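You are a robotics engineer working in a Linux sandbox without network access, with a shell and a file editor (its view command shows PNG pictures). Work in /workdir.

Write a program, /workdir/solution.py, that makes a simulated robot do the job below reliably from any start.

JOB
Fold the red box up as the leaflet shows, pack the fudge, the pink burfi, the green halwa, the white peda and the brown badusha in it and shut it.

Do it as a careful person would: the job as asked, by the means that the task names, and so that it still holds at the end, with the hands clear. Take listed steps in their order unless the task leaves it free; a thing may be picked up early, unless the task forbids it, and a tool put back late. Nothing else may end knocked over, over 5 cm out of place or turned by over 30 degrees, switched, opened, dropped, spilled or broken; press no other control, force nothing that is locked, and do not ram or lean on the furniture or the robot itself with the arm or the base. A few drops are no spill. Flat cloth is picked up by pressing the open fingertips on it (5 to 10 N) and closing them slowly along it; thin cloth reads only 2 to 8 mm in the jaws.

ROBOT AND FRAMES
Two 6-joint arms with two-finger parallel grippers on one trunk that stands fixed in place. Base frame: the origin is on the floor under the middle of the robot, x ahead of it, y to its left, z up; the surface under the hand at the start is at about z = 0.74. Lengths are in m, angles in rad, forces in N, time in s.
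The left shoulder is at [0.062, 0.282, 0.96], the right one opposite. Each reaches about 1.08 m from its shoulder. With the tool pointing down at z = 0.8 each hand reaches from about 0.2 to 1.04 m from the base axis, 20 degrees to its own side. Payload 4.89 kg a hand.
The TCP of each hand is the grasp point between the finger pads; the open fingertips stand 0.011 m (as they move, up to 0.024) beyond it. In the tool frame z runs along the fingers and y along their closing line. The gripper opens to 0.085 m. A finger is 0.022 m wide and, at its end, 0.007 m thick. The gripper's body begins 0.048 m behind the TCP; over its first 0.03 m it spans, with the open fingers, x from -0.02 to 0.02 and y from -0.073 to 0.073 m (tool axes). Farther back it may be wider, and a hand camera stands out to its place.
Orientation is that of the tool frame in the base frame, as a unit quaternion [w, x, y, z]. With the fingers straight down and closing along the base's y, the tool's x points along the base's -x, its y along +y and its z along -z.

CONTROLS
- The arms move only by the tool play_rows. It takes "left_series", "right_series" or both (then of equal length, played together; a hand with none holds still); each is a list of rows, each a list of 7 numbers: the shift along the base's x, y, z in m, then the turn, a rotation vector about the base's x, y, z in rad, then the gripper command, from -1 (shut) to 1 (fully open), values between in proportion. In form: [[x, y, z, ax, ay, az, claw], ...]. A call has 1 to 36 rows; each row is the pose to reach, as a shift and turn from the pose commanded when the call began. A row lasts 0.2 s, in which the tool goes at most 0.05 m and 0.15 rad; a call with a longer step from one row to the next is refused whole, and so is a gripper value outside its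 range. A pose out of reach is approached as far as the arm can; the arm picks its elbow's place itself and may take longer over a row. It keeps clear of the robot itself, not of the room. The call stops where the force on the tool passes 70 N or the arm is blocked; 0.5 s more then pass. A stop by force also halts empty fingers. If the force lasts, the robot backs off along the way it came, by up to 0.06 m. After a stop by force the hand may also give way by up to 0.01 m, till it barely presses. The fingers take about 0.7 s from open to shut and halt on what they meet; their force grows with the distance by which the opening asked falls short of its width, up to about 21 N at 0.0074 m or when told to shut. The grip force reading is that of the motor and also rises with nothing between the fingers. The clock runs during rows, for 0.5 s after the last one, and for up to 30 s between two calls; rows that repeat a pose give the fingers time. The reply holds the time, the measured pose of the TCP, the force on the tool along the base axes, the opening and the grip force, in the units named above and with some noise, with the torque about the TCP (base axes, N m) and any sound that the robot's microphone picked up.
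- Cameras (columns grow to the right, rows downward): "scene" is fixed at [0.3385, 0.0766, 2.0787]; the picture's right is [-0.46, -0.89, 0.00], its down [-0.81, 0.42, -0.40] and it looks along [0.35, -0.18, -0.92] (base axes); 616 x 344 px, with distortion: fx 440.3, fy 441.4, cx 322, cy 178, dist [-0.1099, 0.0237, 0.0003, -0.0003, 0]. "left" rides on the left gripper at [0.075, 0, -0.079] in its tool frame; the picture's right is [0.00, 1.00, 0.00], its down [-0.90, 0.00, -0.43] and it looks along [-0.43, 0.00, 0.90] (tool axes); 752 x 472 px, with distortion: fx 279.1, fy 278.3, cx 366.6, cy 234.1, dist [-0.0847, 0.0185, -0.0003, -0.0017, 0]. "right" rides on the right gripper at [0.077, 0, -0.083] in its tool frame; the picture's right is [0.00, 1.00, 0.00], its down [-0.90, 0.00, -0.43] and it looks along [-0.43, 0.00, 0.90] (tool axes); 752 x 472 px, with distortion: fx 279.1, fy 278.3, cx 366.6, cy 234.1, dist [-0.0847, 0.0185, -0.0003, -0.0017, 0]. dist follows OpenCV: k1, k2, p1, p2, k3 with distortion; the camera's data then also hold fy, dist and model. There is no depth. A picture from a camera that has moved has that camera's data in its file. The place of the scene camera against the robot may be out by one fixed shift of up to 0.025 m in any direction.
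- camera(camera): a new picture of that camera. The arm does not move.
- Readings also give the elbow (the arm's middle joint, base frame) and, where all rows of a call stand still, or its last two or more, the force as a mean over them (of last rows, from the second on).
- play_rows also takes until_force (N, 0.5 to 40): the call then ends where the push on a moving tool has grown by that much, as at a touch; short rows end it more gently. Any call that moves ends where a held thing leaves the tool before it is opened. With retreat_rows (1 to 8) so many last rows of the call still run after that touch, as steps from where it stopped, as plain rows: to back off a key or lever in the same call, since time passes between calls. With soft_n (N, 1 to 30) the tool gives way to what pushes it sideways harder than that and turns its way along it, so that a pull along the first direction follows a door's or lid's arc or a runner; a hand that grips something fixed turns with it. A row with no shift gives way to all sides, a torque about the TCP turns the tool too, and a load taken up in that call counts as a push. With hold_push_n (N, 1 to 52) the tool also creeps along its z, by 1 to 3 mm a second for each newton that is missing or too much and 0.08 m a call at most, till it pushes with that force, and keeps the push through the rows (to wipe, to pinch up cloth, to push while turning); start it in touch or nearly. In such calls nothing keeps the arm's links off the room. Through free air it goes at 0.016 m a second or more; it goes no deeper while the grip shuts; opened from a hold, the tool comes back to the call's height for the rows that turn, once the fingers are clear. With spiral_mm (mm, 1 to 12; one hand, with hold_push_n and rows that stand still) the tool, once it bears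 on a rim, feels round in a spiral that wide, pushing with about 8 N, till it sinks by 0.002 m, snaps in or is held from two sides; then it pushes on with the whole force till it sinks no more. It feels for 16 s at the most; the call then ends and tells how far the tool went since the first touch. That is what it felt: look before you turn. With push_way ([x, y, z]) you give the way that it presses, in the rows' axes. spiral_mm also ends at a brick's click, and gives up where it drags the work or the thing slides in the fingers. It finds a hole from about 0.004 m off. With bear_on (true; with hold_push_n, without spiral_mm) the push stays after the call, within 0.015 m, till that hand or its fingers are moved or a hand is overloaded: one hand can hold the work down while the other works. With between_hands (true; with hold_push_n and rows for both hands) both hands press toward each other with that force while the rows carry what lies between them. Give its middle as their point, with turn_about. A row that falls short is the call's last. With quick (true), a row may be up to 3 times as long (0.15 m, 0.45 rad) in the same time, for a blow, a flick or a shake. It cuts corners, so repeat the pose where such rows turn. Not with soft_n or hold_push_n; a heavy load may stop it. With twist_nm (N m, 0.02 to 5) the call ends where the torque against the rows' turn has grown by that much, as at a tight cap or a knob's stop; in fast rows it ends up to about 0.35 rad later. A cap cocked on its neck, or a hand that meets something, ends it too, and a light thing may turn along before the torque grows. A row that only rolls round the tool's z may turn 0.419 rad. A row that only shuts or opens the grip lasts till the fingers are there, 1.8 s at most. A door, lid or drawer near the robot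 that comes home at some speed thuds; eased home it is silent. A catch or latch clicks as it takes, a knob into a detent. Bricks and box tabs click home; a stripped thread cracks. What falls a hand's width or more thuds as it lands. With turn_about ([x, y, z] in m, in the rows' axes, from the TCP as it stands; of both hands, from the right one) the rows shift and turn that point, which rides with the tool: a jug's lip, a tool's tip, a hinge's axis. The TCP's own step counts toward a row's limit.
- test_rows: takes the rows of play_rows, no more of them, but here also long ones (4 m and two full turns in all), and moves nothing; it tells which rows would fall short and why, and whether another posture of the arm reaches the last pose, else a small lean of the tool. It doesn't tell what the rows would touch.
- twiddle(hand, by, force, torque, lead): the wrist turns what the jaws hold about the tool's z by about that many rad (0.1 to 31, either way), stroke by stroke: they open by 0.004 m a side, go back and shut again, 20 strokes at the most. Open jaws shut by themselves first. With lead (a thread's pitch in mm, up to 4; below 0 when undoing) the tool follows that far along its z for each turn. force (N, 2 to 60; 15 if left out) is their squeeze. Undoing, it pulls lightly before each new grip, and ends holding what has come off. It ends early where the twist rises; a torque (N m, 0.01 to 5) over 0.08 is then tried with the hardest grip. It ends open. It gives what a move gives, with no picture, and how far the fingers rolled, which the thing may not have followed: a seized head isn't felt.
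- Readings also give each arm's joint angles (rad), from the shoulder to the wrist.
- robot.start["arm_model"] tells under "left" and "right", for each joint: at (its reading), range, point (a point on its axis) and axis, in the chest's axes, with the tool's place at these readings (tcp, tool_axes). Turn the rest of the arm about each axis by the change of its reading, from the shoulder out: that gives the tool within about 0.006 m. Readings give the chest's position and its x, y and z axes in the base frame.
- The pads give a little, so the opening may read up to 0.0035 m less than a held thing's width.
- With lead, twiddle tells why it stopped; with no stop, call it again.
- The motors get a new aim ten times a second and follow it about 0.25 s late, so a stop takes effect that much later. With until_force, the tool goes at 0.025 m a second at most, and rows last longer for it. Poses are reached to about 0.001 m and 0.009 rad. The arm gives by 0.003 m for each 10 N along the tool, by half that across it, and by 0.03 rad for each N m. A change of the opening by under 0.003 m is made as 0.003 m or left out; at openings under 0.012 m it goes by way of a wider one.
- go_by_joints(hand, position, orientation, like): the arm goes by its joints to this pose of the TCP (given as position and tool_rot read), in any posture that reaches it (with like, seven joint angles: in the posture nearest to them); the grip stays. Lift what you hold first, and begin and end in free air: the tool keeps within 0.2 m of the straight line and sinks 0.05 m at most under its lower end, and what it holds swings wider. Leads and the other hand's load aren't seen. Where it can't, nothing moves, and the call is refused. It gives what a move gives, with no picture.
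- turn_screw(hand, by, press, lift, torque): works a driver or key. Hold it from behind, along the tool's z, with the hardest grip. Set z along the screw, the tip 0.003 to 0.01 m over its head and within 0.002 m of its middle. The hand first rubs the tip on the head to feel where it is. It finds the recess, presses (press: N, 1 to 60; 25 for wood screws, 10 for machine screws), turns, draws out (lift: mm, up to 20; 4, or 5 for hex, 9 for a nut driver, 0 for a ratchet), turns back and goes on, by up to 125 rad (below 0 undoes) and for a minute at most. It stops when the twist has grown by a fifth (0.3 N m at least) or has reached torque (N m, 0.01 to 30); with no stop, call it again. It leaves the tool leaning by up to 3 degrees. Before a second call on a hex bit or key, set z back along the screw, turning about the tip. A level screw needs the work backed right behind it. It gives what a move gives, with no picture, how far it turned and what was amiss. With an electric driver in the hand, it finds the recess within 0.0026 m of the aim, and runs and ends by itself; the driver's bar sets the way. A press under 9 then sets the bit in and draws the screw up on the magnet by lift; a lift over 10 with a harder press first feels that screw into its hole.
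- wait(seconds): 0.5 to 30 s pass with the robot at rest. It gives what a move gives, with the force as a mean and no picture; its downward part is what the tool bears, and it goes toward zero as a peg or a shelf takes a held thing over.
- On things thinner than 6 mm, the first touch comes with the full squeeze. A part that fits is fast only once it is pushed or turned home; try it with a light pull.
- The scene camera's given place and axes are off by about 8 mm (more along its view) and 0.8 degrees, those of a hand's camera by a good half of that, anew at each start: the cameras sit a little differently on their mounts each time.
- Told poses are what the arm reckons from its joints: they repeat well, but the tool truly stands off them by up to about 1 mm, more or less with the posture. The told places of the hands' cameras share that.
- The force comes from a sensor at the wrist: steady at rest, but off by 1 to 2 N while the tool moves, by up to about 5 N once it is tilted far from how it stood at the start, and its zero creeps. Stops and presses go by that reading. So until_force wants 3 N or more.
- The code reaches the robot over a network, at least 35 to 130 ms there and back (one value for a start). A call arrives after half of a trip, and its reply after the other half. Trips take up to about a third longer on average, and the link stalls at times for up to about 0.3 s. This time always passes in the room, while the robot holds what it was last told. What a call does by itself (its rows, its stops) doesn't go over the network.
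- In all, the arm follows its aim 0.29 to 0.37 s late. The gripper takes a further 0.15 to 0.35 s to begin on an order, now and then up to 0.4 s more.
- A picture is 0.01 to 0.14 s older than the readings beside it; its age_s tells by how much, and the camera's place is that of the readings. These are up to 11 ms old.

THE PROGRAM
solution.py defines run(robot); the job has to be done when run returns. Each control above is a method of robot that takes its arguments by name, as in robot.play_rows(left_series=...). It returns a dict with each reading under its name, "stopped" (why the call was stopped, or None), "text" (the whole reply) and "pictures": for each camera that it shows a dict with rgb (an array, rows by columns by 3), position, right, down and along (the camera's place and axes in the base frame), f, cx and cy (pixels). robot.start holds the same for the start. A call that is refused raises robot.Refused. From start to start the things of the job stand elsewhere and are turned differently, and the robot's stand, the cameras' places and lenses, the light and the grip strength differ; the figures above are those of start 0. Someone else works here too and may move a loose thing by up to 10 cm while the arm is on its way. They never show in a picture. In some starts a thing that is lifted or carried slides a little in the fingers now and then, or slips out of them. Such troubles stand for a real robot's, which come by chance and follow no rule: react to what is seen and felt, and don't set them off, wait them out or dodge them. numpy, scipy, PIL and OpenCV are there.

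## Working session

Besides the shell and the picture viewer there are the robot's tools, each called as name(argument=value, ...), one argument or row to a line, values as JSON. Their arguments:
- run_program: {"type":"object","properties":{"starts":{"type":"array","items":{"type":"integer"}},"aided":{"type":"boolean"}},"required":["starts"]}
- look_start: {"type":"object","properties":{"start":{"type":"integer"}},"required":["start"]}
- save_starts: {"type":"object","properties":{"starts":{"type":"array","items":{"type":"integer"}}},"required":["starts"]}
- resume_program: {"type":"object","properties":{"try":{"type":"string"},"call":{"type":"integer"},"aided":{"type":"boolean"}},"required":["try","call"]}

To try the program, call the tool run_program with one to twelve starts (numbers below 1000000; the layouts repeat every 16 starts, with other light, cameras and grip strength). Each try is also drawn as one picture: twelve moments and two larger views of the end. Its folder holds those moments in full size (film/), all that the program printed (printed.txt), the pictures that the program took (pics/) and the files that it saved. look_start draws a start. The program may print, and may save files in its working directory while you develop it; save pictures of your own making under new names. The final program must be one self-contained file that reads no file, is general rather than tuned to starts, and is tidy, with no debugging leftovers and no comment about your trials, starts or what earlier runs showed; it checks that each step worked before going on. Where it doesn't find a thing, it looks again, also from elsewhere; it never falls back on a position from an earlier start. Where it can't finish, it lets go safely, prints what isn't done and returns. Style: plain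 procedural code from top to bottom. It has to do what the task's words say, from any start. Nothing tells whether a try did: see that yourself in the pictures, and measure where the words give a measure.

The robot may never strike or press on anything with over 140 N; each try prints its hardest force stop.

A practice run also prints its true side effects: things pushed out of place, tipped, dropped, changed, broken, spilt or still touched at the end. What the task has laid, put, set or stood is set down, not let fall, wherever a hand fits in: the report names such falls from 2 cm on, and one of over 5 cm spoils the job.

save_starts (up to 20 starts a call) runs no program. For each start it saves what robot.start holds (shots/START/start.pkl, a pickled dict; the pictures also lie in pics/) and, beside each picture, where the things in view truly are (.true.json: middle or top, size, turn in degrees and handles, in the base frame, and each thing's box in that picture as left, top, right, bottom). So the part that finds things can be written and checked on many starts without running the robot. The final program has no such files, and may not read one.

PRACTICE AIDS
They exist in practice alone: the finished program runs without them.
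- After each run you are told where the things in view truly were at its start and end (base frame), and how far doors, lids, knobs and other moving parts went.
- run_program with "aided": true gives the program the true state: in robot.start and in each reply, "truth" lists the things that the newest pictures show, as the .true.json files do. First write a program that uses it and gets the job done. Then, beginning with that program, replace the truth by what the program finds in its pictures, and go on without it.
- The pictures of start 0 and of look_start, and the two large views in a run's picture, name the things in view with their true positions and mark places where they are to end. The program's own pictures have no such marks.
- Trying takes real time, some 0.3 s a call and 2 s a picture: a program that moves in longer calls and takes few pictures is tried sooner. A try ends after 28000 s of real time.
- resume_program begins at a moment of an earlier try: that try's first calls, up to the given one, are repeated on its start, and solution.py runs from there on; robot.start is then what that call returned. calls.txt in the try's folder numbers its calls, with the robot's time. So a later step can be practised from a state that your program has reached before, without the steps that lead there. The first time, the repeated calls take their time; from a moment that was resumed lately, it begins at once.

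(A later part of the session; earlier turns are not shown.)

```bash
cd /workdir && cat dev/exp.py && for d in runs/057_start*; do echo "== $d"; grep "^note" $d/log.txt | head -150 | cut -c1-230 | awk 'NR%3==1'; done | head -150
```

```text
LAST = 99
def patch(): pass
def probe():
    global squeeze, set_jaws
    name = 'fudge'
    hand, camera, lean = hover_over(name)
    rng = np.random.default_rng(1); rec = []; _sj = set_jaws; last = {}
    def set_jaws(h, o):
        t0 = world['reply']['clock']; _sj(h, o); last['s'] = '!' if world['reply']['stopped'] else ''
        last['t'] = world['reply']['clock'] - last.get('c', 0); last['c'] = world['reply']['clock']
    def squeeze(h):
        f = _squeeze(h); rec.append('%.2f>%.1f/%.1f%s%s' % (world[h][2], opening_of(h), f, '(%.1fs)' % last['t'] if last['t'] > 1.75 else '', last['s'])); return f
    p0 = lying_at(name)
    go(hand, above(sweet_pose(name, p0, camera, lean, 12), 58))
    for i in range(70):
        rec.clear()
        grip = sweet_pose(name, p0 + np.array([*rng.uniform(-1, 1, 2), 0]) / 1000, camera + rng.uniform(-1, 1), lean, 12)
        move(hand, grip, step=5)
        try: grip_lightly(hand, name)
        except Trouble: rec.append('MISSED')
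        p, A, o = world[hand]; u = p + UP * 0.012
        s = move(hand, (u, A, o), (u + UP * 0.02, A, o), (u, A, o), step=20, loaded=True)
        note('note', i, *rec, '| %.1f' % _squeeze(hand), 'LEFT' if s else '')
        move(hand, (p, A, o), step=4); _sj(hand, 66)
    raise Done
STEPS[0] = ('probe', probe)
== runs/057_start19
note 0 57.12>57.2/0.1 56.36>56.4/0.0 55.52>55.6/0.8 55.12>55.6/0.3 55.12>56.0/0.4 55.23>56.0/0.8 | 0.3 
note 3 57.12>56.8/0.0 55.93>56.0/0.2 55.19>55.2/1.0 | 0.9 
note 6 57.12>57.2/0.1 56.34>56.0/0.1 55.14>55.6/1.1 | 0.4 
note 9 57.12>57.2/0.1 56.34>56.4/0.0 55.52>55.6/0.4 55.12>56.0/1.2 | 1.0 
note 12 57.12>57.2/0.1 56.35>56.4/0.0 55.53>55.6/0.8 55.12>55.6/0.6 | 1.2 
note 15 57.12>57.6/0.1 56.74>56.4/0.0 55.52>56.0/1.1 55.45>56.0/0.4 55.24>56.0/0.4 55.24>55.2/0.9 | 0.8 
note 18 57.12>57.2/0.1 56.34>56.4/0.1 55.56>55.6/0.8 55.12>56.0/0.9 | 0.9 
note 21 57.12>56.8/0.0 55.93>56.0/0.3 55.22>55.6/1.3 | 0.4 
note 24 57.12>56.8/0.1 55.94>56.0/0.2 55.18>55.6/1.0 | 0.7 
note 27 57.12>57.6/0.1 56.74>56.8/0.1 55.95>56.0/0.4 55.24>56.0/0.3 55.22>55.6/1.0 | 0.9 
note 30 57.12>56.8/0.1 55.94>56.0/0.1 55.15>55.6/1.2 | 0.9 
note 33 57.12>57.2/0.0 56.33>56.4/0.1 55.54>55.6/0.8 55.12>56.0/0.9 | 1.1 
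note 36 57.12>57.6/0.1 56.74>57.6/0.0 56.73>56.4/0.0 55.53>55.6/0.6 55.12>56.0/0.6 | 0.9 
note 39 57.12>57.2/0.1 56.36>56.4/0.1 55.54>55.6/1.2 55.12>56.0/1.1 | 0.8 
note 42 57.12>56.8/0.1 55.94>56.0/0.1 55.15>55.2/1.3 | 1.1 
note 45 57.12>57.6/0.1 56.74>56.8/0.1 55.95>56.0/0.5 55.26>55.2/0.8 | 0.9 
note 48 57.12>57.2/0.0 56.33>56.4/0.1 55.55>55.6/0.8 55.12>56.0/0.6 | 0.8 
note 51 57.12>56.8/0.1 55.95>56.0/0.5 55.28>55.6/1.1 | 0.7 
note 54 57.12>57.6/0.1 56.74>56.8/0.1 55.94>56.0/0.5 55.28>56.0/0.4 55.25>55.6/0.8 | 0.8 
note 57 57.12>57.2/0.0 56.32>56.4/0.1 55.54>55.6/0.5 55.12>55.6/0.5 55.12>56.0/0.5 55.27>56.0/0.6 | 0.5 
note 60 57.12>57.2/0.0 56.33>56.4/0.0 55.53>55.6/1.1 55.12>55.6/1.3 | 1.0 
note 63 57.12>57.6/0.1 56.74>56.8/0.0 55.92>56.0/0.5 55.28>56.0/0.2 55.19>55.6/1.2 | 1.1 
note 66 57.12>57.2/0.0 56.33>56.4/0.1 55.54>55.6/0.7 55.12>55.6/0.3 55.12>56.0/0.5 55.28>56.0/0.5 55.27>55.2/0.8 | 0.5 
note 69 57.12>57.2/0.1 56.35>56.4/0.1 55.54>55.6/0.7 55.12>55.6/1.0 | 0.9 
== runs/057_start24
note 0 57.12>56.9/0.1 56.04>56.2/0.8 55.55>56.2/0.1 55.36>56.2/0.0 55.32>56.2/0.1 55.35>56.2/0.1 55.34>55.8/1.0 | 1.2 
note 3 57.12>57.3/0.1 56.45>56.6/0.1 55.74>56.6/0.1 55.75>56.6/0.1 55.74>56.6/0.1 55.75>56.6/0.1 55.74>56.6/0.1 55.70>56.6/0.0 55.65>56.6/0.1 55.63>55.8/0.5 54.96>56.2/1.0 | 1.1 
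note 6 57.12>57.7/0.1 56.84>56.6/0.1 55.75>56.2/0.9 55.58>56.2/0.8 55.57>56.2/0.2 55.38>56.2/0.2 55.39>56.2/0.0 55.28>55.8/1.2 | 0.7 
note 9 57.12>57.3/0.1 56.45>56.6/0.0 55.72>56.6/0.1 55.74>56.6/0.1 55.74>56.6/0.1 55.74>56.6/0.0 55.73>56.6/0.1 55.71>56.6/0.1 55.66>56.6/0.1 55.62>56.6/0.1 55.60>56.6/0.0 55.53>55.8/0.8 | 0.9 
note 12 57.12>57.3/0.0 56.42>56.6/0.1 55.74>56.6/0.0 55.73>56.6/0.0 55.73>56.6/0.0 55.73>56.6/0.1 55.74>56.6/0.1 55.70>56.6/0.1 55.67>56.6/0.1 55.62>55.8/0.8 | 1.2 
note 15 57.12>57.3/0.1 56.44>56.6/0.1 55.75>56.6/0.0 55.73>56.6/0.0 55.72>56.6/0.0 55.73>56.6/0.0 55.73>56.6/0.1 55.70>56.6/0.1 55.67>56.6/0.0 55.61>55.8/0.8 | 0.8 
note 18 57.12>57.7/0.1 56.85>57.7/0.0 56.83>57.7/0.1 56.86>57.7/0.1 56.84>57.7/0.1 56.85>57.7/0.0 56.83>57.7/0.1 56.81>56.6/0.1 55.68>56.2/1.0 | 1.1 
note 21 57.12>57.7/0.1 56.86>57.7/0.0 56.83>57.7/0.0 56.83>57.7/0.1 56.84>57.7/0.1 56.84>57.7/0.1 56.84>57.7/0.0 56.79>56.6/0.1 55.66>55.8/0.6 | 0.9 
note 24 57.12>57.7/0.0 56.82>56.6/0.1 55.75>55.8/0.5 55.12>56.2/0.6 | 0.6 
note 27 57.12>57.7/0.0 56.82>56.6/0.1 55.74>56.2/0.9 55.59>56.2/0.6 55.50>56.2/0.6 55.51>56.6/0.2 55.79>56.6/0.1 55.72>56.6/0.1 55.66>56.6/0.0 55.61>56.6/0.1 55.59>56.6/0.0 55.53>55.8/0.9 | 1.1 
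note 30 57.12>57.3/0.1 56.44>56.6/0.1 55.74>56.6/0.1 55.74>56.6/0.1 55.74>56.6/0.0 55.72>56.6/0.1 55.74>56.6/0.1 55.71>56.6/0.0 55.65>56.6/0.0 55.61>56.6/0.1 55.58>56.6/0.1 55.55>56.6/0.0 55.49>55.8/1.1 | 0.6 
note 33 57.12>56.9/0.1 56.04>56.2/0.3 55.40>56.2/0.0 55.33>56.2/0.0 55.33>56.2/0.0 55.33>55.8/1.1 | 1.2 
note 36 57.12>57.7/0.1 56.85>56.6/0.0 55.72>56.2/0.5 55.47>56.2/0.7 55.52>56.2/0.3 55.42>56.2/0.4 55.44>56.2/0.0 55.29>55.8/0.9 | 0.7 
note 39 57.12>57.3/0.1 56.44>56.6/0.1 55.74>56.6/0.1 55.74>56.6/0.1 55.74>56.6/0.0 55.73>56.6/0.0 55.73>56.6/0.1 55.70>56.6/0.1 55.66>56.6/0.0 55.61>55.8/0.5 54.96>56.2/1.3 | 1.1 
note 42 57.12>56.9/0.1 56.05>56.2/0.4 55.45>56.2/0.0 55.33>55.8/0.7 | 0.9 
note 45 57.12>57.3/0.0 56.43>56.6/0.1 55.74>56.6/0.0 55.73>56.6/0.0 55.72>56.6/0.1 55.75>56.6/0.1 55.74>56.6/0.1 55.72>56.6/0.0 55.65>56.6/0.1 55.62>55.8/0.9 | 1.2 
note 48 57.12>57.3/0.0 56.43>56.6/0.0 55.73>56.6/0.0 55.73>56.6/0.1 55.75>56.6/0.1 55.74>56.6/0.0 55.73>56.6/0.1 55.71>56.6/0.1 55.67>56.6/0.0 55.61>55.8/1.0 | 1.0 
note 51 57.12>57.7/0.0 56.83>57.7/0.0 56.83>57.7/0.1 56.84>57.7/0.1 56.84>57.7/0.0 56.83>57.7/0.1 56.84>57.7/0.1 56.81>56.6/0.1 55.66>56.2/0.9 | 0.7 
note 54 57.12>57.7/0.1 56.85>56.9/0.0 56.03>56.9/0.1 56.05>56.9/0.1 56.04>56.9/0.0 56.03>56.9/0.1 56.04>56.9/0.1 56.00>56.9/0.0 55.95>56.2/0.5 55.36>56.2/0.5 55.30>55.8/0.8 | 1.0 
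note 57 57.12>57.3/0.0 56.43>56.6/0.0 55.73>56.6/0.0 55.73>56.6/0.0 55.73>56.6/0.1 55.74>56.6/0.1 55.74>56.6/0.1 55.71>56.6/0.0 55.65>56.6/0.0 55.61>55.8/0.8 | 1.0 
note 60 57.12>57.3/0.1 56.44>56.6/0.0 55.72>56.6/0.1 55.75>56.6/0.1 55.74>56.6/0.0 55.73>56.6/0.0 55.73>56.6/0.0 55.69>55.8/0.6 | 0.5 
note 63 57.12>57.7/0.1 56.85>57.7/0.1 56.86>57.7/0.1 56.84>57.7/0.0 56.83>57.7/0.1 56.85>57.7/0.0 56.83>57.7/0.0 56.79>56.6/0.1 55.66>55.8/0.9 | 0.9 
note 66 57.12>57.7/0.1 56.85>56.9/0.1 56.05>56.2/0.5 55.48>56.2/0.2 55.37>56.2/0.0 55.33>56.2/0.2 55.37>56.2/0.1 55.31>55.4/0.8 | 1.1 
note 69 57.12>57.7/0.0 56.83>56.9/0.0 56.02>56.9/0.0 56.03>56.9/0.1 56.05>56.9/0.1 56.04>56.9/0.0 56.03>56.9/0.0 55.98>56.9/0.0 55.95>56.2/0.5 55.35>56.2/0.8 | 0.5 
== runs/057_start32
note 0 57.12>57.2/0.0 56.32>56.3/0.1 55.44>55.6/1.0 55.12>55.6/0.6 | 0.8 
note 3 57.12>57.6/0.0 56.73>56.3/0.1 55.44>55.6/0.2 55.12>56.0/0.4 55.24>56.0/0.6 | 0.7 
note 6 57.12>57.6/0.0 56.73>56.9/0.1 56.04>56.9/0.1 56.04>56.9/0.1 56.04>56.9/0.1 56.04>56.9/0.1 56.05>56.9/0.1 56.00>56.9/0.0 55.95>56.0/0.6 | 0.8 
note 9 57.12>57.6/0.1 56.74>56.3/0.0 55.43>55.6/0.6 55.12>56.0/0.5 55.28>56.0/0.4 55.25>56.3/0.7 | 0.2 
note 12 57.12>57.6/0.0 56.73>56.9/0.1 56.05>56.0/0.6 55.29>56.0/0.4 55.23>55.6/1.2 | 0.7 
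note 15 57.12>57.6/0.1 56.74>56.9/0.1 56.05>56.0/0.7 55.34>56.0/0.6 | 0.6 
note 18 57.12>57.6/0.0 56.73>56.9/0.1 56.04>56.0/0.7 55.33>56.0/0.3 55.22>55.3/0.5 55.12>55.6/0.9 | 1.0 
note 21 57.12>57.2/0.0 56.32>56.3/0.1 55.45>55.6/0.8 55.12>55.6/0.7 | 0.7 
note 24 57.12>57.2/0.2 56.38>56.0/0.1 55.14>55.6/0.7 | 0.6 
note 27 57.12>57.2/0.1 56.35>56.3/0.2 55.49>55.6/1.0 55.12>55.6/0.9 | 0.5 
note 30 57.12>57.6/0.1 56.75>56.9/0.0 56.03>56.9/0.1 56.04>56.9/0.1 56.04>56.9/0.1 56.05>56.9/0.1 56.04>56.9/0.1 56.00>56.9/0.1 55.97>56.0/0.6 | 0.9 
note 33 57.12>57.6/0.1 56.74>56.9/0.1 56.05>56.9/0.1 56.04>56.9/0.0 56.03>56.9/0.1 56.04>56.9/0.0 56.03>56.9/0.1 56.00>56.9/0.1 55.96>56.0/0.8 | 0.9 
note 36 57.12>57.6/0.1 56.75>56.9/0.0 56.03>56.9/0.0 56.02>56.9/0.0 56.03>56.9/0.0 56.03>56.9/0.1 56.04>56.9/0.1 56.00>56.9/0.1 55.97>56.0/0.4 55.12>56.0/0.7 | 0.5 
note 39 57.12>57.6/0.0 56.72>56.9/0.1 56.06>56.9/0.0 56.02>56.0/0.6 55.29>56.0/0.3 55.22>55.3/1.1 | 1.2 
note 42 57.12>56.9/0.1 56.04>56.0/0.6 55.31>56.0/0.2 55.18>55.6/1.1 | 0.7 
note 45 57.12>57.2/0.1 56.36>56.3/0.1 55.44>55.6/1.2 55.12>56.0/0.7 | 0.7 
note 48 57.12>57.2/0.1 56.35>56.0/0.1 55.15>55.6/1.0 | 1.2 
note 51 57.12>56.9/0.0 56.03>56.0/0.4 55.23>55.3/1.3 | 0.9 
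note 54 57.12>57.6/0.1 56.74>56.9/0.1 56.04>56.0/0.8 55.36>56.0/0.1 55.15>55.3/1.4 | 0.7 
note 57 57.12>57.2/0.0 56.33>56.0/0.0 55.12>55.6/0.6 | 0.4 
note 60 57.12>57.2/0.1 56.34>56.3/0.0 55.43>55.6/1.2 55.12>55.6/0.8 | 0.6 
note 63 57.12>57.2/0.1 56.34>56.3/0.1 55.46>55.6/1.3 55.12>56.0/1.0 | 0.9 
note 66 57.12>57.2/0.1 56.34>56.3/0.1 55.44>55.6/0.9 55.12>55.6/0.9 | 0.9 
note 69 57.12>57.6/0.0 56.73>56.3/0.0 55.43>56.0/1.1 55.46>56.0/0.7 55.32>56.0/0.2 55.18>55.3/1.2 | 0.5 
== runs/057_start8
note 0 57.12>57.3/0.1 56.44>56.0/0.1 55.14>55.5/1.1 | 0.6 
note 3 57.12>57.3/0.1 56.44>56.0/0.0 55.13>55.5/1.0 | 0.9 
note 6 57.12>57.3/0.1 56.44>56.5/0.1 55.64>56.5/0.0 55.63>55.5/0.9 55.12>56.0/0.5 55.27>56.0/0.2 55.19>55.3/1.0 | 1.2 
note 9 57.12>56.8/0.1 55.94>56.0/0.4 55.24>55.3/1.3 | 0.5 
note 12 57.12>57.5/0.0 56.63>56.8/0.1 55.94>56.0/0.7 55.32>56.0/0.2 55.19>55.5/1.1 | 0.7 
note 15 57.12>57.5/0.1 56.66>56.5/0.0 55.63>56.0/0.5 55.28>56.0/0.2 55.19>55.3/1.2 | 0.9 
note 18 57.12>57.3/0.0 56.43>56.0/0.1 55.14>55.5/1.1 | 1.3 
note 21 57.12>57.3/0.1 56.46>56.5/0.0 55.63>56.5/0.0 55.62>56.5/0.1 55.65>56.5/0.1 55.64>56.5/0.0 55.62>56.5/0.1 55.62>56.5/0.0 55.54>55.5/1.2 | 1.1 
note 24 57.12>57.3/0.0 56.42>56.5/0.1 55.64>56.5/0.1 55.65>56.5/0.0 55.63>56.5/0.0 55.63>56.5/0.1 55.65>56.5/0.1 55.60>56.5/0.1 55.57>56.5/0.1 55.52>55.5/1.0 | 0.9 
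note 27 57.12>57.3/0.0 56.42>56.5/0.1 55.64>56.5/0.1 55.64>56.5/0.0 55.63>55.5/0.9 55.12>55.5/0.4 55.12>56.0/0.4 55.21>56.0/0.6 | 0.4 
note 30 57.12>57.5/0.1 56.65>56.8/0.0 55.93>56.0/0.6 55.29>56.0/0.2 55.19>55.3/1.0 | 1.3 
note 33 57.12>57.3/0.0 56.42>56.0/0.0 55.13>55.5/1.1 | 0.7 
note 36 57.12>56.8/2.0 56.53>57.3/0.0 56.43>56.0/0.0 55.13>55.5/1.2 | 0.9 
note 39 57.12>57.3/0.1 56.44>56.5/0.1 55.65>56.5/0.1 55.64>56.5/0.0 55.63>56.5/0.0 55.63>56.5/0.0 55.63>56.5/0.0 55.58>56.5/0.0 55.54>55.5/1.1 | 0.7 
note 42 57.12>57.3/0.0 56.43>56.5/0.1 55.65>56.5/0.1 55.64>56.5/0.0 55.62>56.5/0.1 55.64>56.5/0.1 55.65>56.5/0.1 55.61>56.5/0.1 55.56>56.5/0.1 55.52>55.5/0.7 | 0.4 
note 45 57.12>57.3/0.1 56.44>56.5/0.1 55.64>56.5/0.1 55.64>56.5/0.1 55.64>56.5/0.0 55.63>56.5/0.1 55.64>56.5/0.0 55.58>56.5/0.0 55.55>56.5/0.0 55.51>55.5/0.7 | 0.8 
note 48 57.12>57.3/0.0 56.43>56.5/0.0 55.63>55.5/0.8 55.12>55.5/0.6 | 0.7 
note 51 57.12>57.3/0.1 56.45>56.5/0.1 55.65>56.5/0.1 55.65>56.5/0.1 55.64>56.5/0.0 55.63>55.5/0.6 55.12>55.5/0.7 | 0.8 
note 54 57.12>57.3/0.0 56.43>56.5/0.1 55.64>55.5/0.7 55.12>56.0/0.7 | 0.7 
note 57 57.12>57.5/0.1 56.65>56.5/0.1 55.65>56.0/1.0 55.41>56.0/0.3 55.22>56.0/0.5 55.26>55.5/1.0 | 0.6 
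note 60 57.12>57.3/0.1 56.44>56.5/0.0 55.63>56.5/0.0 55.63>56.5/0.0 55.62>56.5/0.1 55.64>56.5/0.0 55.62>56.5/0.1 55.60>56.5/0.1 55.56>56.5/0.1 55.52>55.5/1.2 | 0.5 
note 63 57.12>57.3/0.1 56.46>56.5/0.0 55.63>55.5/0.8 55.12>56.0/1.0 | 0.5 
note 66 57.12>57.3/0.1 56.44>56.5/0.1 55.64>56.5/0.1 55.65>56.5/0.0 55.63>55.5/1.0 55.12>56.0/0.4 55.25>56.0/0.5 55.23>55.3/1.0 | 0.9 
note 69 57.12>56.8/0.0 55.93>56.0/0.5 55.26>55.5/0.9 | 0.7 
```

```bash
cd /workdir && wc -l src/*.py && cat src/10_motion.py src/30_fold.py
```

```text
  257 src/10_motion.py
  236 src/20_see.py
  122 src/22_sweets.py
  165 src/25_look.py
  401 src/30_fold.py
  162 src/40_pack.py
   70 src/50_shut.py
   39 src/60_run.py
 1452 total
"""Fold the sweet box as its leaflet shows, pack the five sweets in it and shut it.

Places on the box are given in its own frame, in mm: u runs from the front wall (-) to the lid (+),
v across it (+ away from the robot) and z up from the table. Azimuths are degrees from u toward v.
"""
import cv2
import numpy as np
from scipy.optimize import least_squares
from scipy.spatial.transform import Rotation

HANDS = ("left", "right")
UP = np.array([0.0, 0.0, 1.0])
DOWN = np.diag([-1.0, 1.0, -1.0])
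SHOULDERS = {"left": np.array([0.06, 0.42, 0.96]), "right": np.array([0.06, -0.42, 0.96])}
TABLE_Z = 0.74
FULL_OPEN = 85.0

world = {}


class Trouble(Exception):
    """A step that did not work and cannot be put right."""


# ---------------------------------------------------------------- geometry

def sin(degrees):
    return np.sin(np.radians(degrees))


def cos(degrees):
    return np.cos(np.radians(degrees))


def heading(azimuth):
    return np.array([cos(azimuth), sin(azimuth), 0.0])


def azimuth_of(way):
    return np.degrees(np.arctan2(way[1], way[0]))


def ray(elevation):
    return np.array([cos(elevation), 0.0, sin(elevation)])


def turn(axis, degrees):
    return Rotation.from_rotvec(np.radians(degrees) * np.asarray(axis, float)).as_matrix()


def turn_between(start, end):
    return Rotation.from_matrix(end @ start.T).as_rotvec()


def wrap(degrees, period=360.0):
    return (degrees + period / 2) % period - period / 2


def box_axes():
    return turn(UP, world["box"][2])


def on_box(point, box=None):
    """The base-frame place of a point given in mm in the frame of the box, which stands at (x, y, yaw)."""
    x, y, yaw = world["box"] if box is None else box
    return np.array([x, y, world["table"]]) + np.asarray(point, float) @ turn(UP, yaw).T / 1000


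def in_box(place):
    return (np.asarray(place) - on_box([0, 0, 0])) @ box_axes() * 1000


def apart(one, other):
    """How far apart, in mm, two poses of the box put its ends."""
    ends = [[-140, 0, 0], [280, 0, 0]]
    return np.linalg.norm(on_box(ends, one) - on_box(ends, other), axis=1).max() * 1000


def follow(pose, before, after):
    """A hand's pose at the box, taken along as the box goes from one pose to another."""
    spin = turn(UP, after[2] - before[2])
    return on_box([0, 0, 0], after) + spin @ (pose[0] - on_box([0, 0, 0], before)), spin @ pose[1], pose[2]


def attitude(camera, lean=0.0, toward=0.0, yaw=None):
    """Tool axes with the camera on the side `camera` and the wrist leaning by `lean` to the side `toward`."""
    yaw = world["box"][2] if yaw is None else yaw
    return turn(heading(yaw + toward + 90), lean) @ turn(UP, yaw + camera + 180) @ DOWN


def tip_reach(opening):
    """How far the fingertips stand beyond the TCP, in m, at this opening in mm."""
    return np.interp(opening, [0, 20, 42.5, 65, 85], [0.024, 0.0236, 0.0217, 0.0174, 0.011])


def tip_drop(axes, normal=UP):
    """How far, in mm, the middle of the shut fingertips stands off a face (normal in base axes) that they touch."""
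    across, thick = abs(axes[:, 0] @ normal), abs(axes[:, 1] @ normal)
    return 6 * across + 6.5 * thick + 5 * (1 - np.sqrt(max(0.0, 1 - across ** 2)))


def tips_at(point, axes, opening=0.0):
    """The pose (TCP, axes, opening) that has the middle between the fingertips at this point of the box."""
    return on_box(point) - axes[:, 2] * tip_reach(opening), axes, opening


def above(pose, height):
    """The pose, raised as far as it takes to have the fingertips `height` mm over the table."""
    return np.array([*pose[0][:2], max(pose[0][2], world["table"] + height / 1000 + 0.024)]), *pose[1:]


def twist(hand, pose):
    """By how many degrees the hand's camera is turned off the side of its shoulder."""
    return wrap(azimuth_of(pose[1][:, 0]) - azimuth_of(SHOULDERS[hand] - pose[0]))


def spare_reach(hand, pose):
    """How much farther, in m, the arm could stretch from this pose."""
    wrist = pose[0] - pose[1][:, 2] * 0.242 - SHOULDERS[hand]
    offset = np.sign(SHOULDERS[hand][1]) * np.arcsin(0.134 / np.hypot(*wrist[:2]))
    normal = heading(azimuth_of(wrist) + np.degrees(offset) + 90)
    wrist, link = wrist - normal * (wrist @ normal), np.cross(normal, pose[1][:, 2])
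    return 0.817 - min(np.linalg.norm(wrist + link * sign / np.linalg.norm(link)) for sign in (-0.1, 0.1))


# ---------------------------------------------------------------- moving the arms

def measured(hand):
    reply = world["reply"]
    w, x, y, z = reply[hand + "_tool_rot"]
    return np.array(reply[hand + "_position"]), Rotation.from_quat([x, y, z, w]).as_matrix()


def tips(hand):
    """Where the fingertips are, in the frame of the box."""
    place, axes = measured(hand)
    return in_box(place + axes[:, 2] * tip_reach(opening_of(hand)))


def opening_of(hand):
    return world["reply"][hand + "_grip_width"] * 1000


def grip_force(hand):
    return world["reply"][hand + "_finger_force"]


def force(hand):
    return np.array(world["reply"][hand + "_ft_force"])


def resync(hand):
    """Take the measured pose for the commanded one, where the two have come apart."""
    place, axes = measured(hand)
    aim, aim_axes, opening = world[hand]
    if np.linalg.norm(turn_between(axes, aim_axes)) < 0.02:
        axes = aim_axes
    world[hand] = (place if np.linalg.norm(place - aim) > 0.0012 else aim, axes, opening)


def play(routes, step=40.0, swing=7.5, loaded=False, **options):
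    """Lead each hand of `routes` through its poses, in rows of at most `step` mm and `swing` degrees.

    `loaded` says that the hands end up bearing on something. Returns why the move was stopped, or None.
    """
    rows = {hand: [] for hand in routes}
    last = {hand: world[hand] for hand in routes}
    for index in range(max(len(route) for route in routes.values())):
        goal = {hand: route[min(index, len(route) - 1)] for hand, route in routes.items()}
        shift = {hand: goal[hand][0] - last[hand][0] for hand in routes}
        spin = {hand: turn_between(last[hand][1], goal[hand][1]) for hand in routes}
        need = [max(np.linalg.norm(shift[hand]) * 1000 / step, np.degrees(np.linalg.norm(spin[hand])) / swing)
                for hand in routes]
        count = max(1, int(np.ceil(max(need) - 1e-6)))
        for hand in routes:
            for part in np.arange(1, count + 1) / count:
                rows[hand].append((last[hand][0] + shift[hand] * part,
                                   Rotation.from_rotvec(spin[hand] * part).as_matrix() @ last[hand][1], goal[hand][2]))
        last = goal
    for first in range(0, len(next(iter(rows.values()))), 36):
        series = {}
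        for hand in routes:
            place, axes, _ = world[hand]
            batch = rows[hand][first:first + 36]
            series[hand + "_series"] = [[*map(float, p - place), *map(float, turn_between(axes, a)),
                                         float(np.clip(2 * o / FULL_OPEN - 1, -1, 1))] for p, a, o in batch]
            world[hand] = batch[-1]
        world["reply"] = reply = world["robot"].play_rows(**series, **options)
        world["heard"] += reply["text"]
        for hand in routes:
            if reply["stopped"] or not loaded or "hold_push_n" in options:
                resync(hand)
        if reply["stopped"]:
            return reply["stopped"]
    return None


def move(hand, *poses, **options):
    return play({hand: poses}, **options)


def shifted(hand, shift):
    """The hand's commanded pose, shifted by so many mm along the axes of the box."""
    place, axes, opening = world[hand]
    return place + box_axes() @ np.asarray(shift, float) / 1000, axes, opening


def go(hand, *poses, **options):
    """A move through free air that has to arrive."""
    stopped = move(hand, *poses, **options)
    if not stopped and np.linalg.norm(measured(hand)[0] - poses[-1][0]) > 0.0012:
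        stopped = move(hand, poses[-1])
    if stopped or np.linalg.norm(measured(hand)[0] - poses[-1][0]) > 0.004:
        raise Trouble(f"the {hand} hand did not get to its place ({stopped or 'out of reach'})")


def work(hand, *poses, **options):
    """A move that bears on the card. Where the card leaves the fingers, which ends a call, it goes on from there."""
    for _ in range(4):
        if not move(hand, *poses, loaded=True, **options):
            return
        if "left the tool" not in world["reply"]["text"]:
            break
        poses = poses[np.argmin([np.linalg.norm(pose[0] - world[hand][0]) for pose in poses]):]
    raise Trouble(f"the {hand} hand was blocked")


def travel(hand, pose, height=110.0):
    """Rise till the fingertips are `height` mm over the table, cross over and come down to the pose."""
    go(hand, above(world[hand], height), above(pose, height), pose)


def set_jaws(hand, opening):
    move(hand, (*world[hand][:2], float(opening)), loaded=True)


def feel(hand, way, reach, newtons=4.0):
    """Creep up to `reach` mm along `way` (box axes) till the fingers touch something."""
    return bool(move(hand, shifted(hand, np.asarray(way, float) * reach), step=1.5, until_force=newtons))


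def push_way(way):
    return [float(part) for part in box_axes() @ way / np.linalg.norm(way)]


def bear_down(hand, newtons):
    """Leave the hand pressing down, and ease off the sideways push that the arm's give adds to that."""
    options = dict(hold_push_n=newtons, push_way=push_way(-UP), bear_on=True)
    move(hand, *[world[hand]] * 6, **options)
    sideways = box_axes().T @ force(hand) * [1, 1, 0]
    if np.linalg.norm(sideways) > 3:
        eased = shifted(hand, sideways * 0.25)
        move(hand, *[eased] * 4, **options)


def let_up(hand, height=45.0):
    move(hand, shifted(hand, UP * height), step=10)


# ---------------------------------------------------------------- folding

SHUT = -1


def persist(step, *arguments):
    """Do a step, which raises Trouble where it has not worked. After trouble let go, look and try it again."""
    for tries_left in (3, 2, 1, 0):
        try:
            return step(*arguments)
        except Trouble:
            if not tries_left:
                raise
            stand_back()
            look(*bent_creases())


def expect(name, angle, least):
    """Look whether the crease that was just bent, to spring back to `angle`, stands at `least` degrees or more."""
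    world["bends"][name] = angle
    overlook(name, u=200.0 if PANELS[name][0] == "lid" else 60.0)
    if world["bends"][name] < least:
        raise Trouble(f"the {name} stands at only {world['bends'][name]:.0f} degrees")


def leaning_in(hand, spot, least):
    """The pose with the shut fingertips just over a spot of the card, leaning to the shoulder as far as need be."""
    toward = azimuth_of(SHOULDERS[hand] - on_box([*spot, 0]))
    for lean in range(least, 41, 5):
        axes = attitude(180, lean, toward, 0)
        pose = tips_at([*spot, 10 + tip_drop(axes)], axes)
        if spare_reach(hand, above(pose, 110)) > 0.03:
            break
    return pose


def slide_blank():
    """Drag the blank to its working place with one hand pressing on each end, unless it lies there."""
    for again in range(5):
        goal, start = world["place"], world["box"]
        if apart(start, goal) < 12 + 3 * again:
            return
        if world["holding"]:
            let_go()
        spots = {"left": (-162, 0), "right": max([(215, 0), (215, 50), (215, -50), (150, 50), (150, -50)],
                                                 key=lambda spot: min(off_edge(on_box([*spot, 0])), 0.04))}
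        poses = {"left": leaning_in("left", spots["left"], 25), "right": leaning_in("right", spots["right"], 10)}
        play({hand: [above(world[hand], 110), above(poses[hand], 110)] for hand in HANDS})
        look()
        if apart(start, world["box"]) > 15:
            continue
        for hand in HANDS:
            go(hand, poses[hand])
            if not feel(hand, -UP, 16):
                raise Trouble("no card under the sliding hand")
        look()
        held = {hand: tips(hand) * [1, 1, 0] for hand in HANDS}
        if any(np.hypot(*(held[hand][:2] - spots[hand])) > 20 for hand in HANDS):
            raise Trouble("the blank was moved")
        stations = [world["box"]] * 3 + way_round(goal, BLANK)
        routes = {hand: [(world[hand][0] + on_box(held[hand], box) - on_box(held[hand]), *world[hand][1:])
                         for box in stations] for hand in HANDS}
        play(routes, step=12, hold_push_n=7, push_way=push_way(-UP))
        play({hand: [shifted(hand, UP * 40), shifted(hand, UP * 110)] for hand in HANDS}, step=20)
        world["box"] = goal
        look()
    if apart(world["box"], world["place"]) > 35:
        raise Trouble("the blank does not slide to its working place")


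def lay_out():
    """Slide the blank to where both hands reach all that is to be folded."""
    duties = [("right", tips_at([55, 152, 30], attitude(-90))),
              ("right", tips_at([-85, 118, 85], attitude(0))),
              ("left", tips_at([-60, 0, 80], rolling_axes(0))),
              ("left", tips_at([-50, 0, 110], attitude(-90, 35, 200)))]
    world["place"] = best_place(duties, [(-148, 148, 150), (-240, 340, 88)], np.arange(0.155, 0.11, -0.01), -0.19)
    slide_blank()
    calibrate()


def hold(hand, spot, axes, newtons=45.0):
    """Set the shut fingers on the card at `spot` and leave them pressing on it, unless they are there."""
    if world["holding"] == (hand, spot):
        return
    let_go()
    reach_for(hand, tips_at([*spot, 9 + tip_drop(axes)], axes))
    if not feel(hand, -UP, 14):
        raise Trouble("no card under the holding hand")
    bear_down(hand, newtons)
    world["holding"] = hand, spot
    look()
    if np.hypot(*(tips(hand)[:2] - spot)) > 15:
        raise Trouble("the box was moved")


def let_go():
    if world["holding"]:
        let_up(world["holding"][0])
    if world["pinching"]:
        set_jaws("left", 30)
        let_up("left", 60)
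    world.update(holding=None, pinching=False)


def raise_edge(hand, hinge, out, length, axes, top=45.0, newtons=18.0):
    """Bend a flat flap up by `top` degrees by the friction of the fingers' back, pressed against its edge.

    The flap's crease runs through `hinge` (u, v), and it lies `length` mm from there toward the azimuth `out`.
    """
    hinge, way = np.array([*hinge, 0.0]), heading(out)
    beside = hinge + way * (length + 10) + UP * tip_drop(axes)
    travel(hand, tips_at(beside + UP * 6, axes))
    if not feel(hand, -UP, 9, 3):
        move(hand, tips_at(beside - UP, axes), step=3)
    level = world[hand][0][2] - 0.0005
    feel(hand, -way, 9, 3)
    low = np.array([*world[hand][0][:2], level]), *world[hand][1:]
    move(hand, *[low] * 5, hold_push_n=newtons, push_way=push_way(-way - 0.1 * UP))
    angles = np.linspace(0, top, int(top / 10) + 2)
    for low, high in zip(angles, angles[1:]):
        if np.linalg.norm(force(hand)) < 0.5 * newtons:
            break
        middle = (low + high) / 2
        chord = (UP * cos(middle) - way * sin(middle)) * length * np.radians(high - low)
        move(hand, shifted(hand, chord), step=np.linalg.norm(chord) / 5, hold_push_n=newtons,
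             push_way=push_way(-way * cos(middle) - UP * sin(middle)))
    move(hand, shifted(hand, way * (length * (1 - cos(top)) + 20)), step=8)


def over_fold(name, hinge, out, length, axes, end):
    """Sweep a raised flap over with the narrow side of the fingers, so far that it springs back to upright."""
    hinge, way = np.array([*hinge, 1.5]), heading(out)
    travel("right", tips_at(hinge + way * (length + 20) + UP * 4, axes), 65)
    if world["bends"][name] < 30:
        world["bends"][name] = 20.0
        if not feel("right", -way, length * 0.3 + 9, 3):
            raise Trouble(f"the {name} did not come up")
        hinge = hinge + way * ((tips("right") - hinge) @ way - 11 - length * cos(20))
    route = []
    for angle in np.arange(20, 90, 7):
        across = length * cos(angle) + 11 - np.interp(angle, [20, 60], [2.0, -1.0])
        route.append(hinge + way * across + UP * max(1.5, length * sin(angle) - np.interp(angle, [20, 50], [15, 10])))
    for angle in np.linspace(90, end, 11):
        radius = length - 9
        corner = way * (radius * cos(angle) + 6.5 * sin(angle)) + UP * (radius * sin(angle) - 6.5 * cos(angle))
        route.append(hinge + corner + way * 6 - UP * 5)
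    work("right", *[tips_at(point, axes) for point in route], step=8)
    back = route[:-12:-2] + [route[-11] + way * 25]
    move("right", *[tips_at(point, axes) for point in back], tips_at(back[-1] + UP * 40, axes), step=12)


def fold_side(side):
    name = SIDES[side] + " side"
    slide_blank()
    hold("left", (-50, 0), attitude(-90, 35, 200))
    if world["bends"][name] < 12:
        raise_edge("right", (10, 76.5 * side), 90 * side, 51, attitude(0))
    over_fold(name, (55, 76.5 * side), 90 * side, 51, attitude(-90), 158)
    world["bends"].update({f"{SIDES[side]} {end} ear": -13.0 for end in ENDS.values()})
    expect(name, 72.0, 58)


def fold_ear(end, side):
    """Sweep the ear at this end (-1 front, 1 back) of this side (-1 near, 1 far) round into the box."""
    slide_blank()
    if end > 0:
        hold("left", (-50, 0), attitude(-90, 35, 200))
    else:
        hold("left", (-170, -45 * side), attitude(-90, 25, 195), 35)
    hinge, axes = np.array([78.5 * end, 76.5 * side, 20.0]), attitude(-90 if end > 0 else 0)
    route = [hinge + 40 * np.array([end * cos(angle), -side * sin(angle), 0]) for angle in np.linspace(-85, 145, 17)]
    travel("right", tips_at(route[0], axes), 85)
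    work("right", *[tips_at(point, axes) for point in route], step=10)
    back = route[-2:7:-2]
    move("right", *[tips_at(point, axes) for point in back], tips_at(back[-1] + UP * 55, axes), step=15)
    expect(f"{SIDES[side]} {ENDS[end]} ear", 78.0, 55)


def rolling_axes(lean, back=24.0):
    """The left hand over the front wall: its jaws lie across the wall, and it leans by `lean` to the front."""
    return turn(box_axes()[:, 1], -lean) @ attitude(-90, back, -90)


def rolling_pose(wall, top, inner, lean, slack, lever=31.0):
    """The pose in which one finger bears on the inner wall, when the front wall, the wall top and the inner wall
    have risen by these angles from the table. The other finger stands `slack` mm outside the front wall."""
    def forward(angle):
        return np.array([-cos(angle), 0, sin(angle)])

    hinge = np.array([-81.9, 0, 1.5])
    creases = np.cumsum([hinge + 50.9 * forward(wall), 6.9 * forward(top)], axis=0)
    normal, outward, across, shank = forward(inner - 90), forward(wall - 90), forward(180 - lean), forward(90 - lean)
    corners = [across * a + shank * b for a, b in ((0, 0), (6.5, 0), (13, 6.5))]
    pad = creases[1] + lever * forward(inner) + normal * (1.5 - min(normal @ corner for corner in corners))
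    snug = max(*((pad - creases) @ across + 2), ((pad - hinge) @ outward - 2) / (across @ outward))
    opening = 0.0 if slack < 0 else float(np.clip(snug + slack, 0, 48))
    axes = rolling_axes(lean)
    return tips_at(pad - across * opening / 2 + UP * tip_drop(rolling_axes(0)), axes, opening)


def staged(stages):
    stages = np.array(stages, float)
    return [rolling_pose(*[np.interp(at, range(len(stages)), column) for column in stages.T])
            for at in np.arange(0, len(stages) - 0.9, 0.5)]


def raise_front():
    """Lift the inner wall off the table, and push the front wall up by it so that its crease takes a set."""
    slide_blank()
    if not world["holding"] or world["holding"][0] == "left":
        let_go()
        travel("left", tips_at([-215, 0, 110], rolling_axes(0)))
    hold("right", (50, 15), attitude(0, 15, 0), 40)
    if world["bends"]["inner wall"] < 12:
        raise_edge("left", (-137, 0), 180, 51.5, rolling_axes(0), 56)
    go("left", shifted("left", [-20, 0, 0]), tips_at([-215, 0, 10], rolling_axes(30)))
    route = staged([(6, 14, 60, 30, SHUT), (25, 36, 88, 28, SHUT), (50, 61, 113, 25, SHUT), (72, 83, 135, 20, SHUT),
                    (82, 93, 145, 20, SHUT)])
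    work("left", tips_at([-187, 0, 9], rolling_axes(30)), *route, step=6)
    work("left", *route[-3:1:-2], step=8)
    go("left", shifted("left", [-25, 0, 0]), rolling_pose(40, 42, 68, 30, 30))
    let_go()
    expect("front wall", 45.0, 25)
    world["bends"]["inner wall"] = 26.0


def roll_front():
    """Stand the front wall up, roll the inner wall over the ears and pinch it down.

    The open right hand presses on both back ears meanwhile, which pulls the sides upright and holds the box.
    """
    reach_for("right", tips_at([84, 0, 70], attitude(0), FULL_OPEN))
    if not feel("right", -UP, 32, 7):
        raise Trouble("no back ears under the holding hand")
    bear_down("right", 18)
    world["holding"] = "right", "ears"
    world["bends"].update({"near side": 90.0, "far side": 90.0})
    look()
    route = staged([(40, 42, 68, 30, 30), (55, 65, 112, 30, 25), (75, 86, 140, 30, 20), (89, 101, 160, 30, 16),
                    (91, 104, 180, 30, 7), (91, 104, 195, 27, 2), (91, 105, 212, 20, 0), (90, 110, 232, 10, 0),
                    (90, 140, 252, 4, 0), (90, 180, 270, 0, 0)])
    if np.linalg.norm(world["left"][0] - route[0][0]) > 0.015:
        travel("left", route[0], 125)
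    world["heard"] = ""
    work("left", *route, step=3, swing=2.5)
    set_jaws("left", 0)
    set_jaws("left", 15)
    work("left", tips_at([-78.5, -4, 11], rolling_axes(0), 15), step=4)
    set_jaws("left", 0)
    if not 7 < opening_of("left") < 12:
        raise Trouble("the inner wall did not roll over")
    world["pinching"] = True
    rolled = {"front wall": 90.0, "wall top": 84.0, "inner wall": 96.0, "near front ear": 90.0, "far front ear": 90.0}
    world["bends"].update(rolled)
    world["locked"].extend(rolled)
    let_up("right", 65)
    world["holding"] = None


def click_front():
    """Press the wall's top down beside the pinching hand, and loosen the pinch, till both tabs click home."""
    pinch_front()
    look()
    for v, newtons in ((45, 25), (55, 32), (32, 40)):
        if world["heard"].count("click") >= 2:
            break
        travel("right", tips_at([tips("left")[0] - 0.3, v, 68], attitude(0, 30, 20)))
        if not feel("right", -UP, 16):
            raise Trouble("no wall top under the pressing hand")
        bear_down("right", newtons)
        for opening in (14, 0, 40):
            set_jaws("left", opening)
        let_up("right", 65)
        set_jaws("left", 0)
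    if "click" not in world["heard"]:
        raise Trouble("the inner wall's tabs did not click home")


def pinch_front():
    """Take hold of the finished front wall with the left hand, unless it holds it."""
    if not world["pinching"]:
        let_go()
        park("right")
        reach_for("left", tips_at([-78.5, 0, 14], rolling_axes(0), 30))
        set_jaws("left", 0)
        world["pinching"] = True
        look()
    if not 7 < opening_of("left") < 12 or abs(tips("left")[0] + 78.5) > 6:
        raise Trouble("the left hand has missed the front wall")


BOX = [(-85, 85, 80), (85, 330, 115)]


def drag_box():
    """Draw the box to its working place by its front wall, unless it stands there."""
    for _ in range(3):
        if apart(world["box"], world["place"]) < 20:
            return
        pinch_front()
        route = [follow(world["left"], world["box"], box) for box in way_round(world["place"], BOX)]
        work("left", *route, step=12, swing=2)
        world["box"] = world["place"]
        look()
    raise Trouble("the box does not come to its working place")


def bring_over():
    """Bring the box to where the left hand reaches its lid, and can pack it."""
    duties = [("left", tips_at([165, 0, 110], attitude(-90, 25, 220))),
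              ("left", tips_at([0, 45, 70], attitude(-90, 20, -90))),
              ("right", tips_at([240, 135, 110], attitude(-90, 12, 0))),
              ("right", tips_at([46, 75, 75], attitude(0)))]
    note_tray(overlook(u=200))
    world["place"] = best_place(duties, [(-115, 85, 110), (85, 360, 145)], np.arange(0.145, 0.08, -0.01), -0.05)
    drag_box()


def hold_lid():
    drag_box()
    if not world["holding"]:
        park("right")
    lean = 20 if spare_reach("left", tips_at([165, 0, 110], attitude(-90, 20, 220))) > 0.025 else 27
    hold("left", (165, 0), attitude(-90, lean, 220))


def fold_wing(side):
    name = SIDES[side] + " wing"
    hold_lid()
    if world["bends"][name] < 12:
        raise_edge("right", (235, 72 * side), 90 * side, 42.5, attitude(0, 10, 0))
    over_fold(name, (240, 72 * side), 90 * side, 42, attitude(-90, 12, 0), 178)
    expect(name, 91.0, 82)


def fold_flap():
    """The flap is bent only half way: its spring against the front wall is what keeps the lid shut."""
    hold_lid()
    if world["bends"]["flap"] < 12:
        raise_edge("right", (285, 0), 0, 42.5, attitude(-90))
    over_fold("flap", (285, 0), 0, 42.5, attitude(0), 100)
    expect("flap", 52.0, 38)


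def crimp_ear(side):
    """Squeeze a back ear against its side, so that it no longer springs out over the back wall."""
    def jaws(u, outer, opening, z=20):
        return tips_at([u, side * (outer - max(opening, 10) / 2), z], attitude(0), opening)

    drag_box()
    pinch_front()
    route = [jaws(85, 84, 50), jaws(68, 84, 42), jaws(56, 81.5, 30), jaws(48, 79.5, 16)]
    travel("right", jaws(112, 84, 50), 75)
    work("right", *route, *[jaws(46, 79.5, 0)] * 2, step=5)
    squeezed = 5.5 < opening_of("right") < 12
    work("right", *route[::-1], jaws(100, 84, 50), jaws(100, 84, 50, 75), step=8)
    if not squeezed:
        raise Trouble(f"the right hand has missed the {SIDES[side]} back ear")
    world["bends"][SIDES[side] + " back ear"] = 93.0


def swung(pose, hinge, angle):
    pivot, spin = on_box(hinge), turn(box_axes()[:, 1], -angle)
    return pivot + spin @ (pose[0] - pivot), spin @ pose[1], pose[2]


def raise_back_wall():
    """Swing the lid up by its near wing till the back wall stands against the ears, so that its crease takes a set."""
    drag_box()
    pinch_front()
    axes = attitude(0, 48, 0)
    grip = tips_at([215, -72, 18], axes, 30)
    travel("right", (grip[0] - axes[:, 2] * 0.05, axes, 30), 80)
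    go("right", grip)
    set_jaws("right", 0)
    if not 1.5 < opening_of("right") < 5:
        raise Trouble("the right hand has missed the lid's wing")
    route = [(swung(world["right"], [81.9, 0, 1.5], angle)[0], attitude(0, 48 - min(angle, 0.7 * angle + 4), 0), 0.0)
             for angle in range(5, 91, 5)]
    work("right", *route, step=12)
    work("right", *route[-2:9:-1], step=12)
    set_jaws("right", 30)
    park("right")
    world["bends"].update({"back wall": 33.0, "lid": 1.0})
    let_go()
    look("back wall", "lid")
    if world["bends"]["back wall"] < 20:
        raise Trouble("the back wall did not come up")


def seat_front():
    """Press the front wall's top level again, which rides up a little each time that the wall is pinched."""
    let_go()
    reach_for("left", tips_at([-77, 0, 66], rolling_axes(0, 15)), 80)
    if not feel("left", -UP, 14):
        raise Trouble("no wall top under the pressing hand")
    bear_down("left", 36)
    let_up("left", 35)
```

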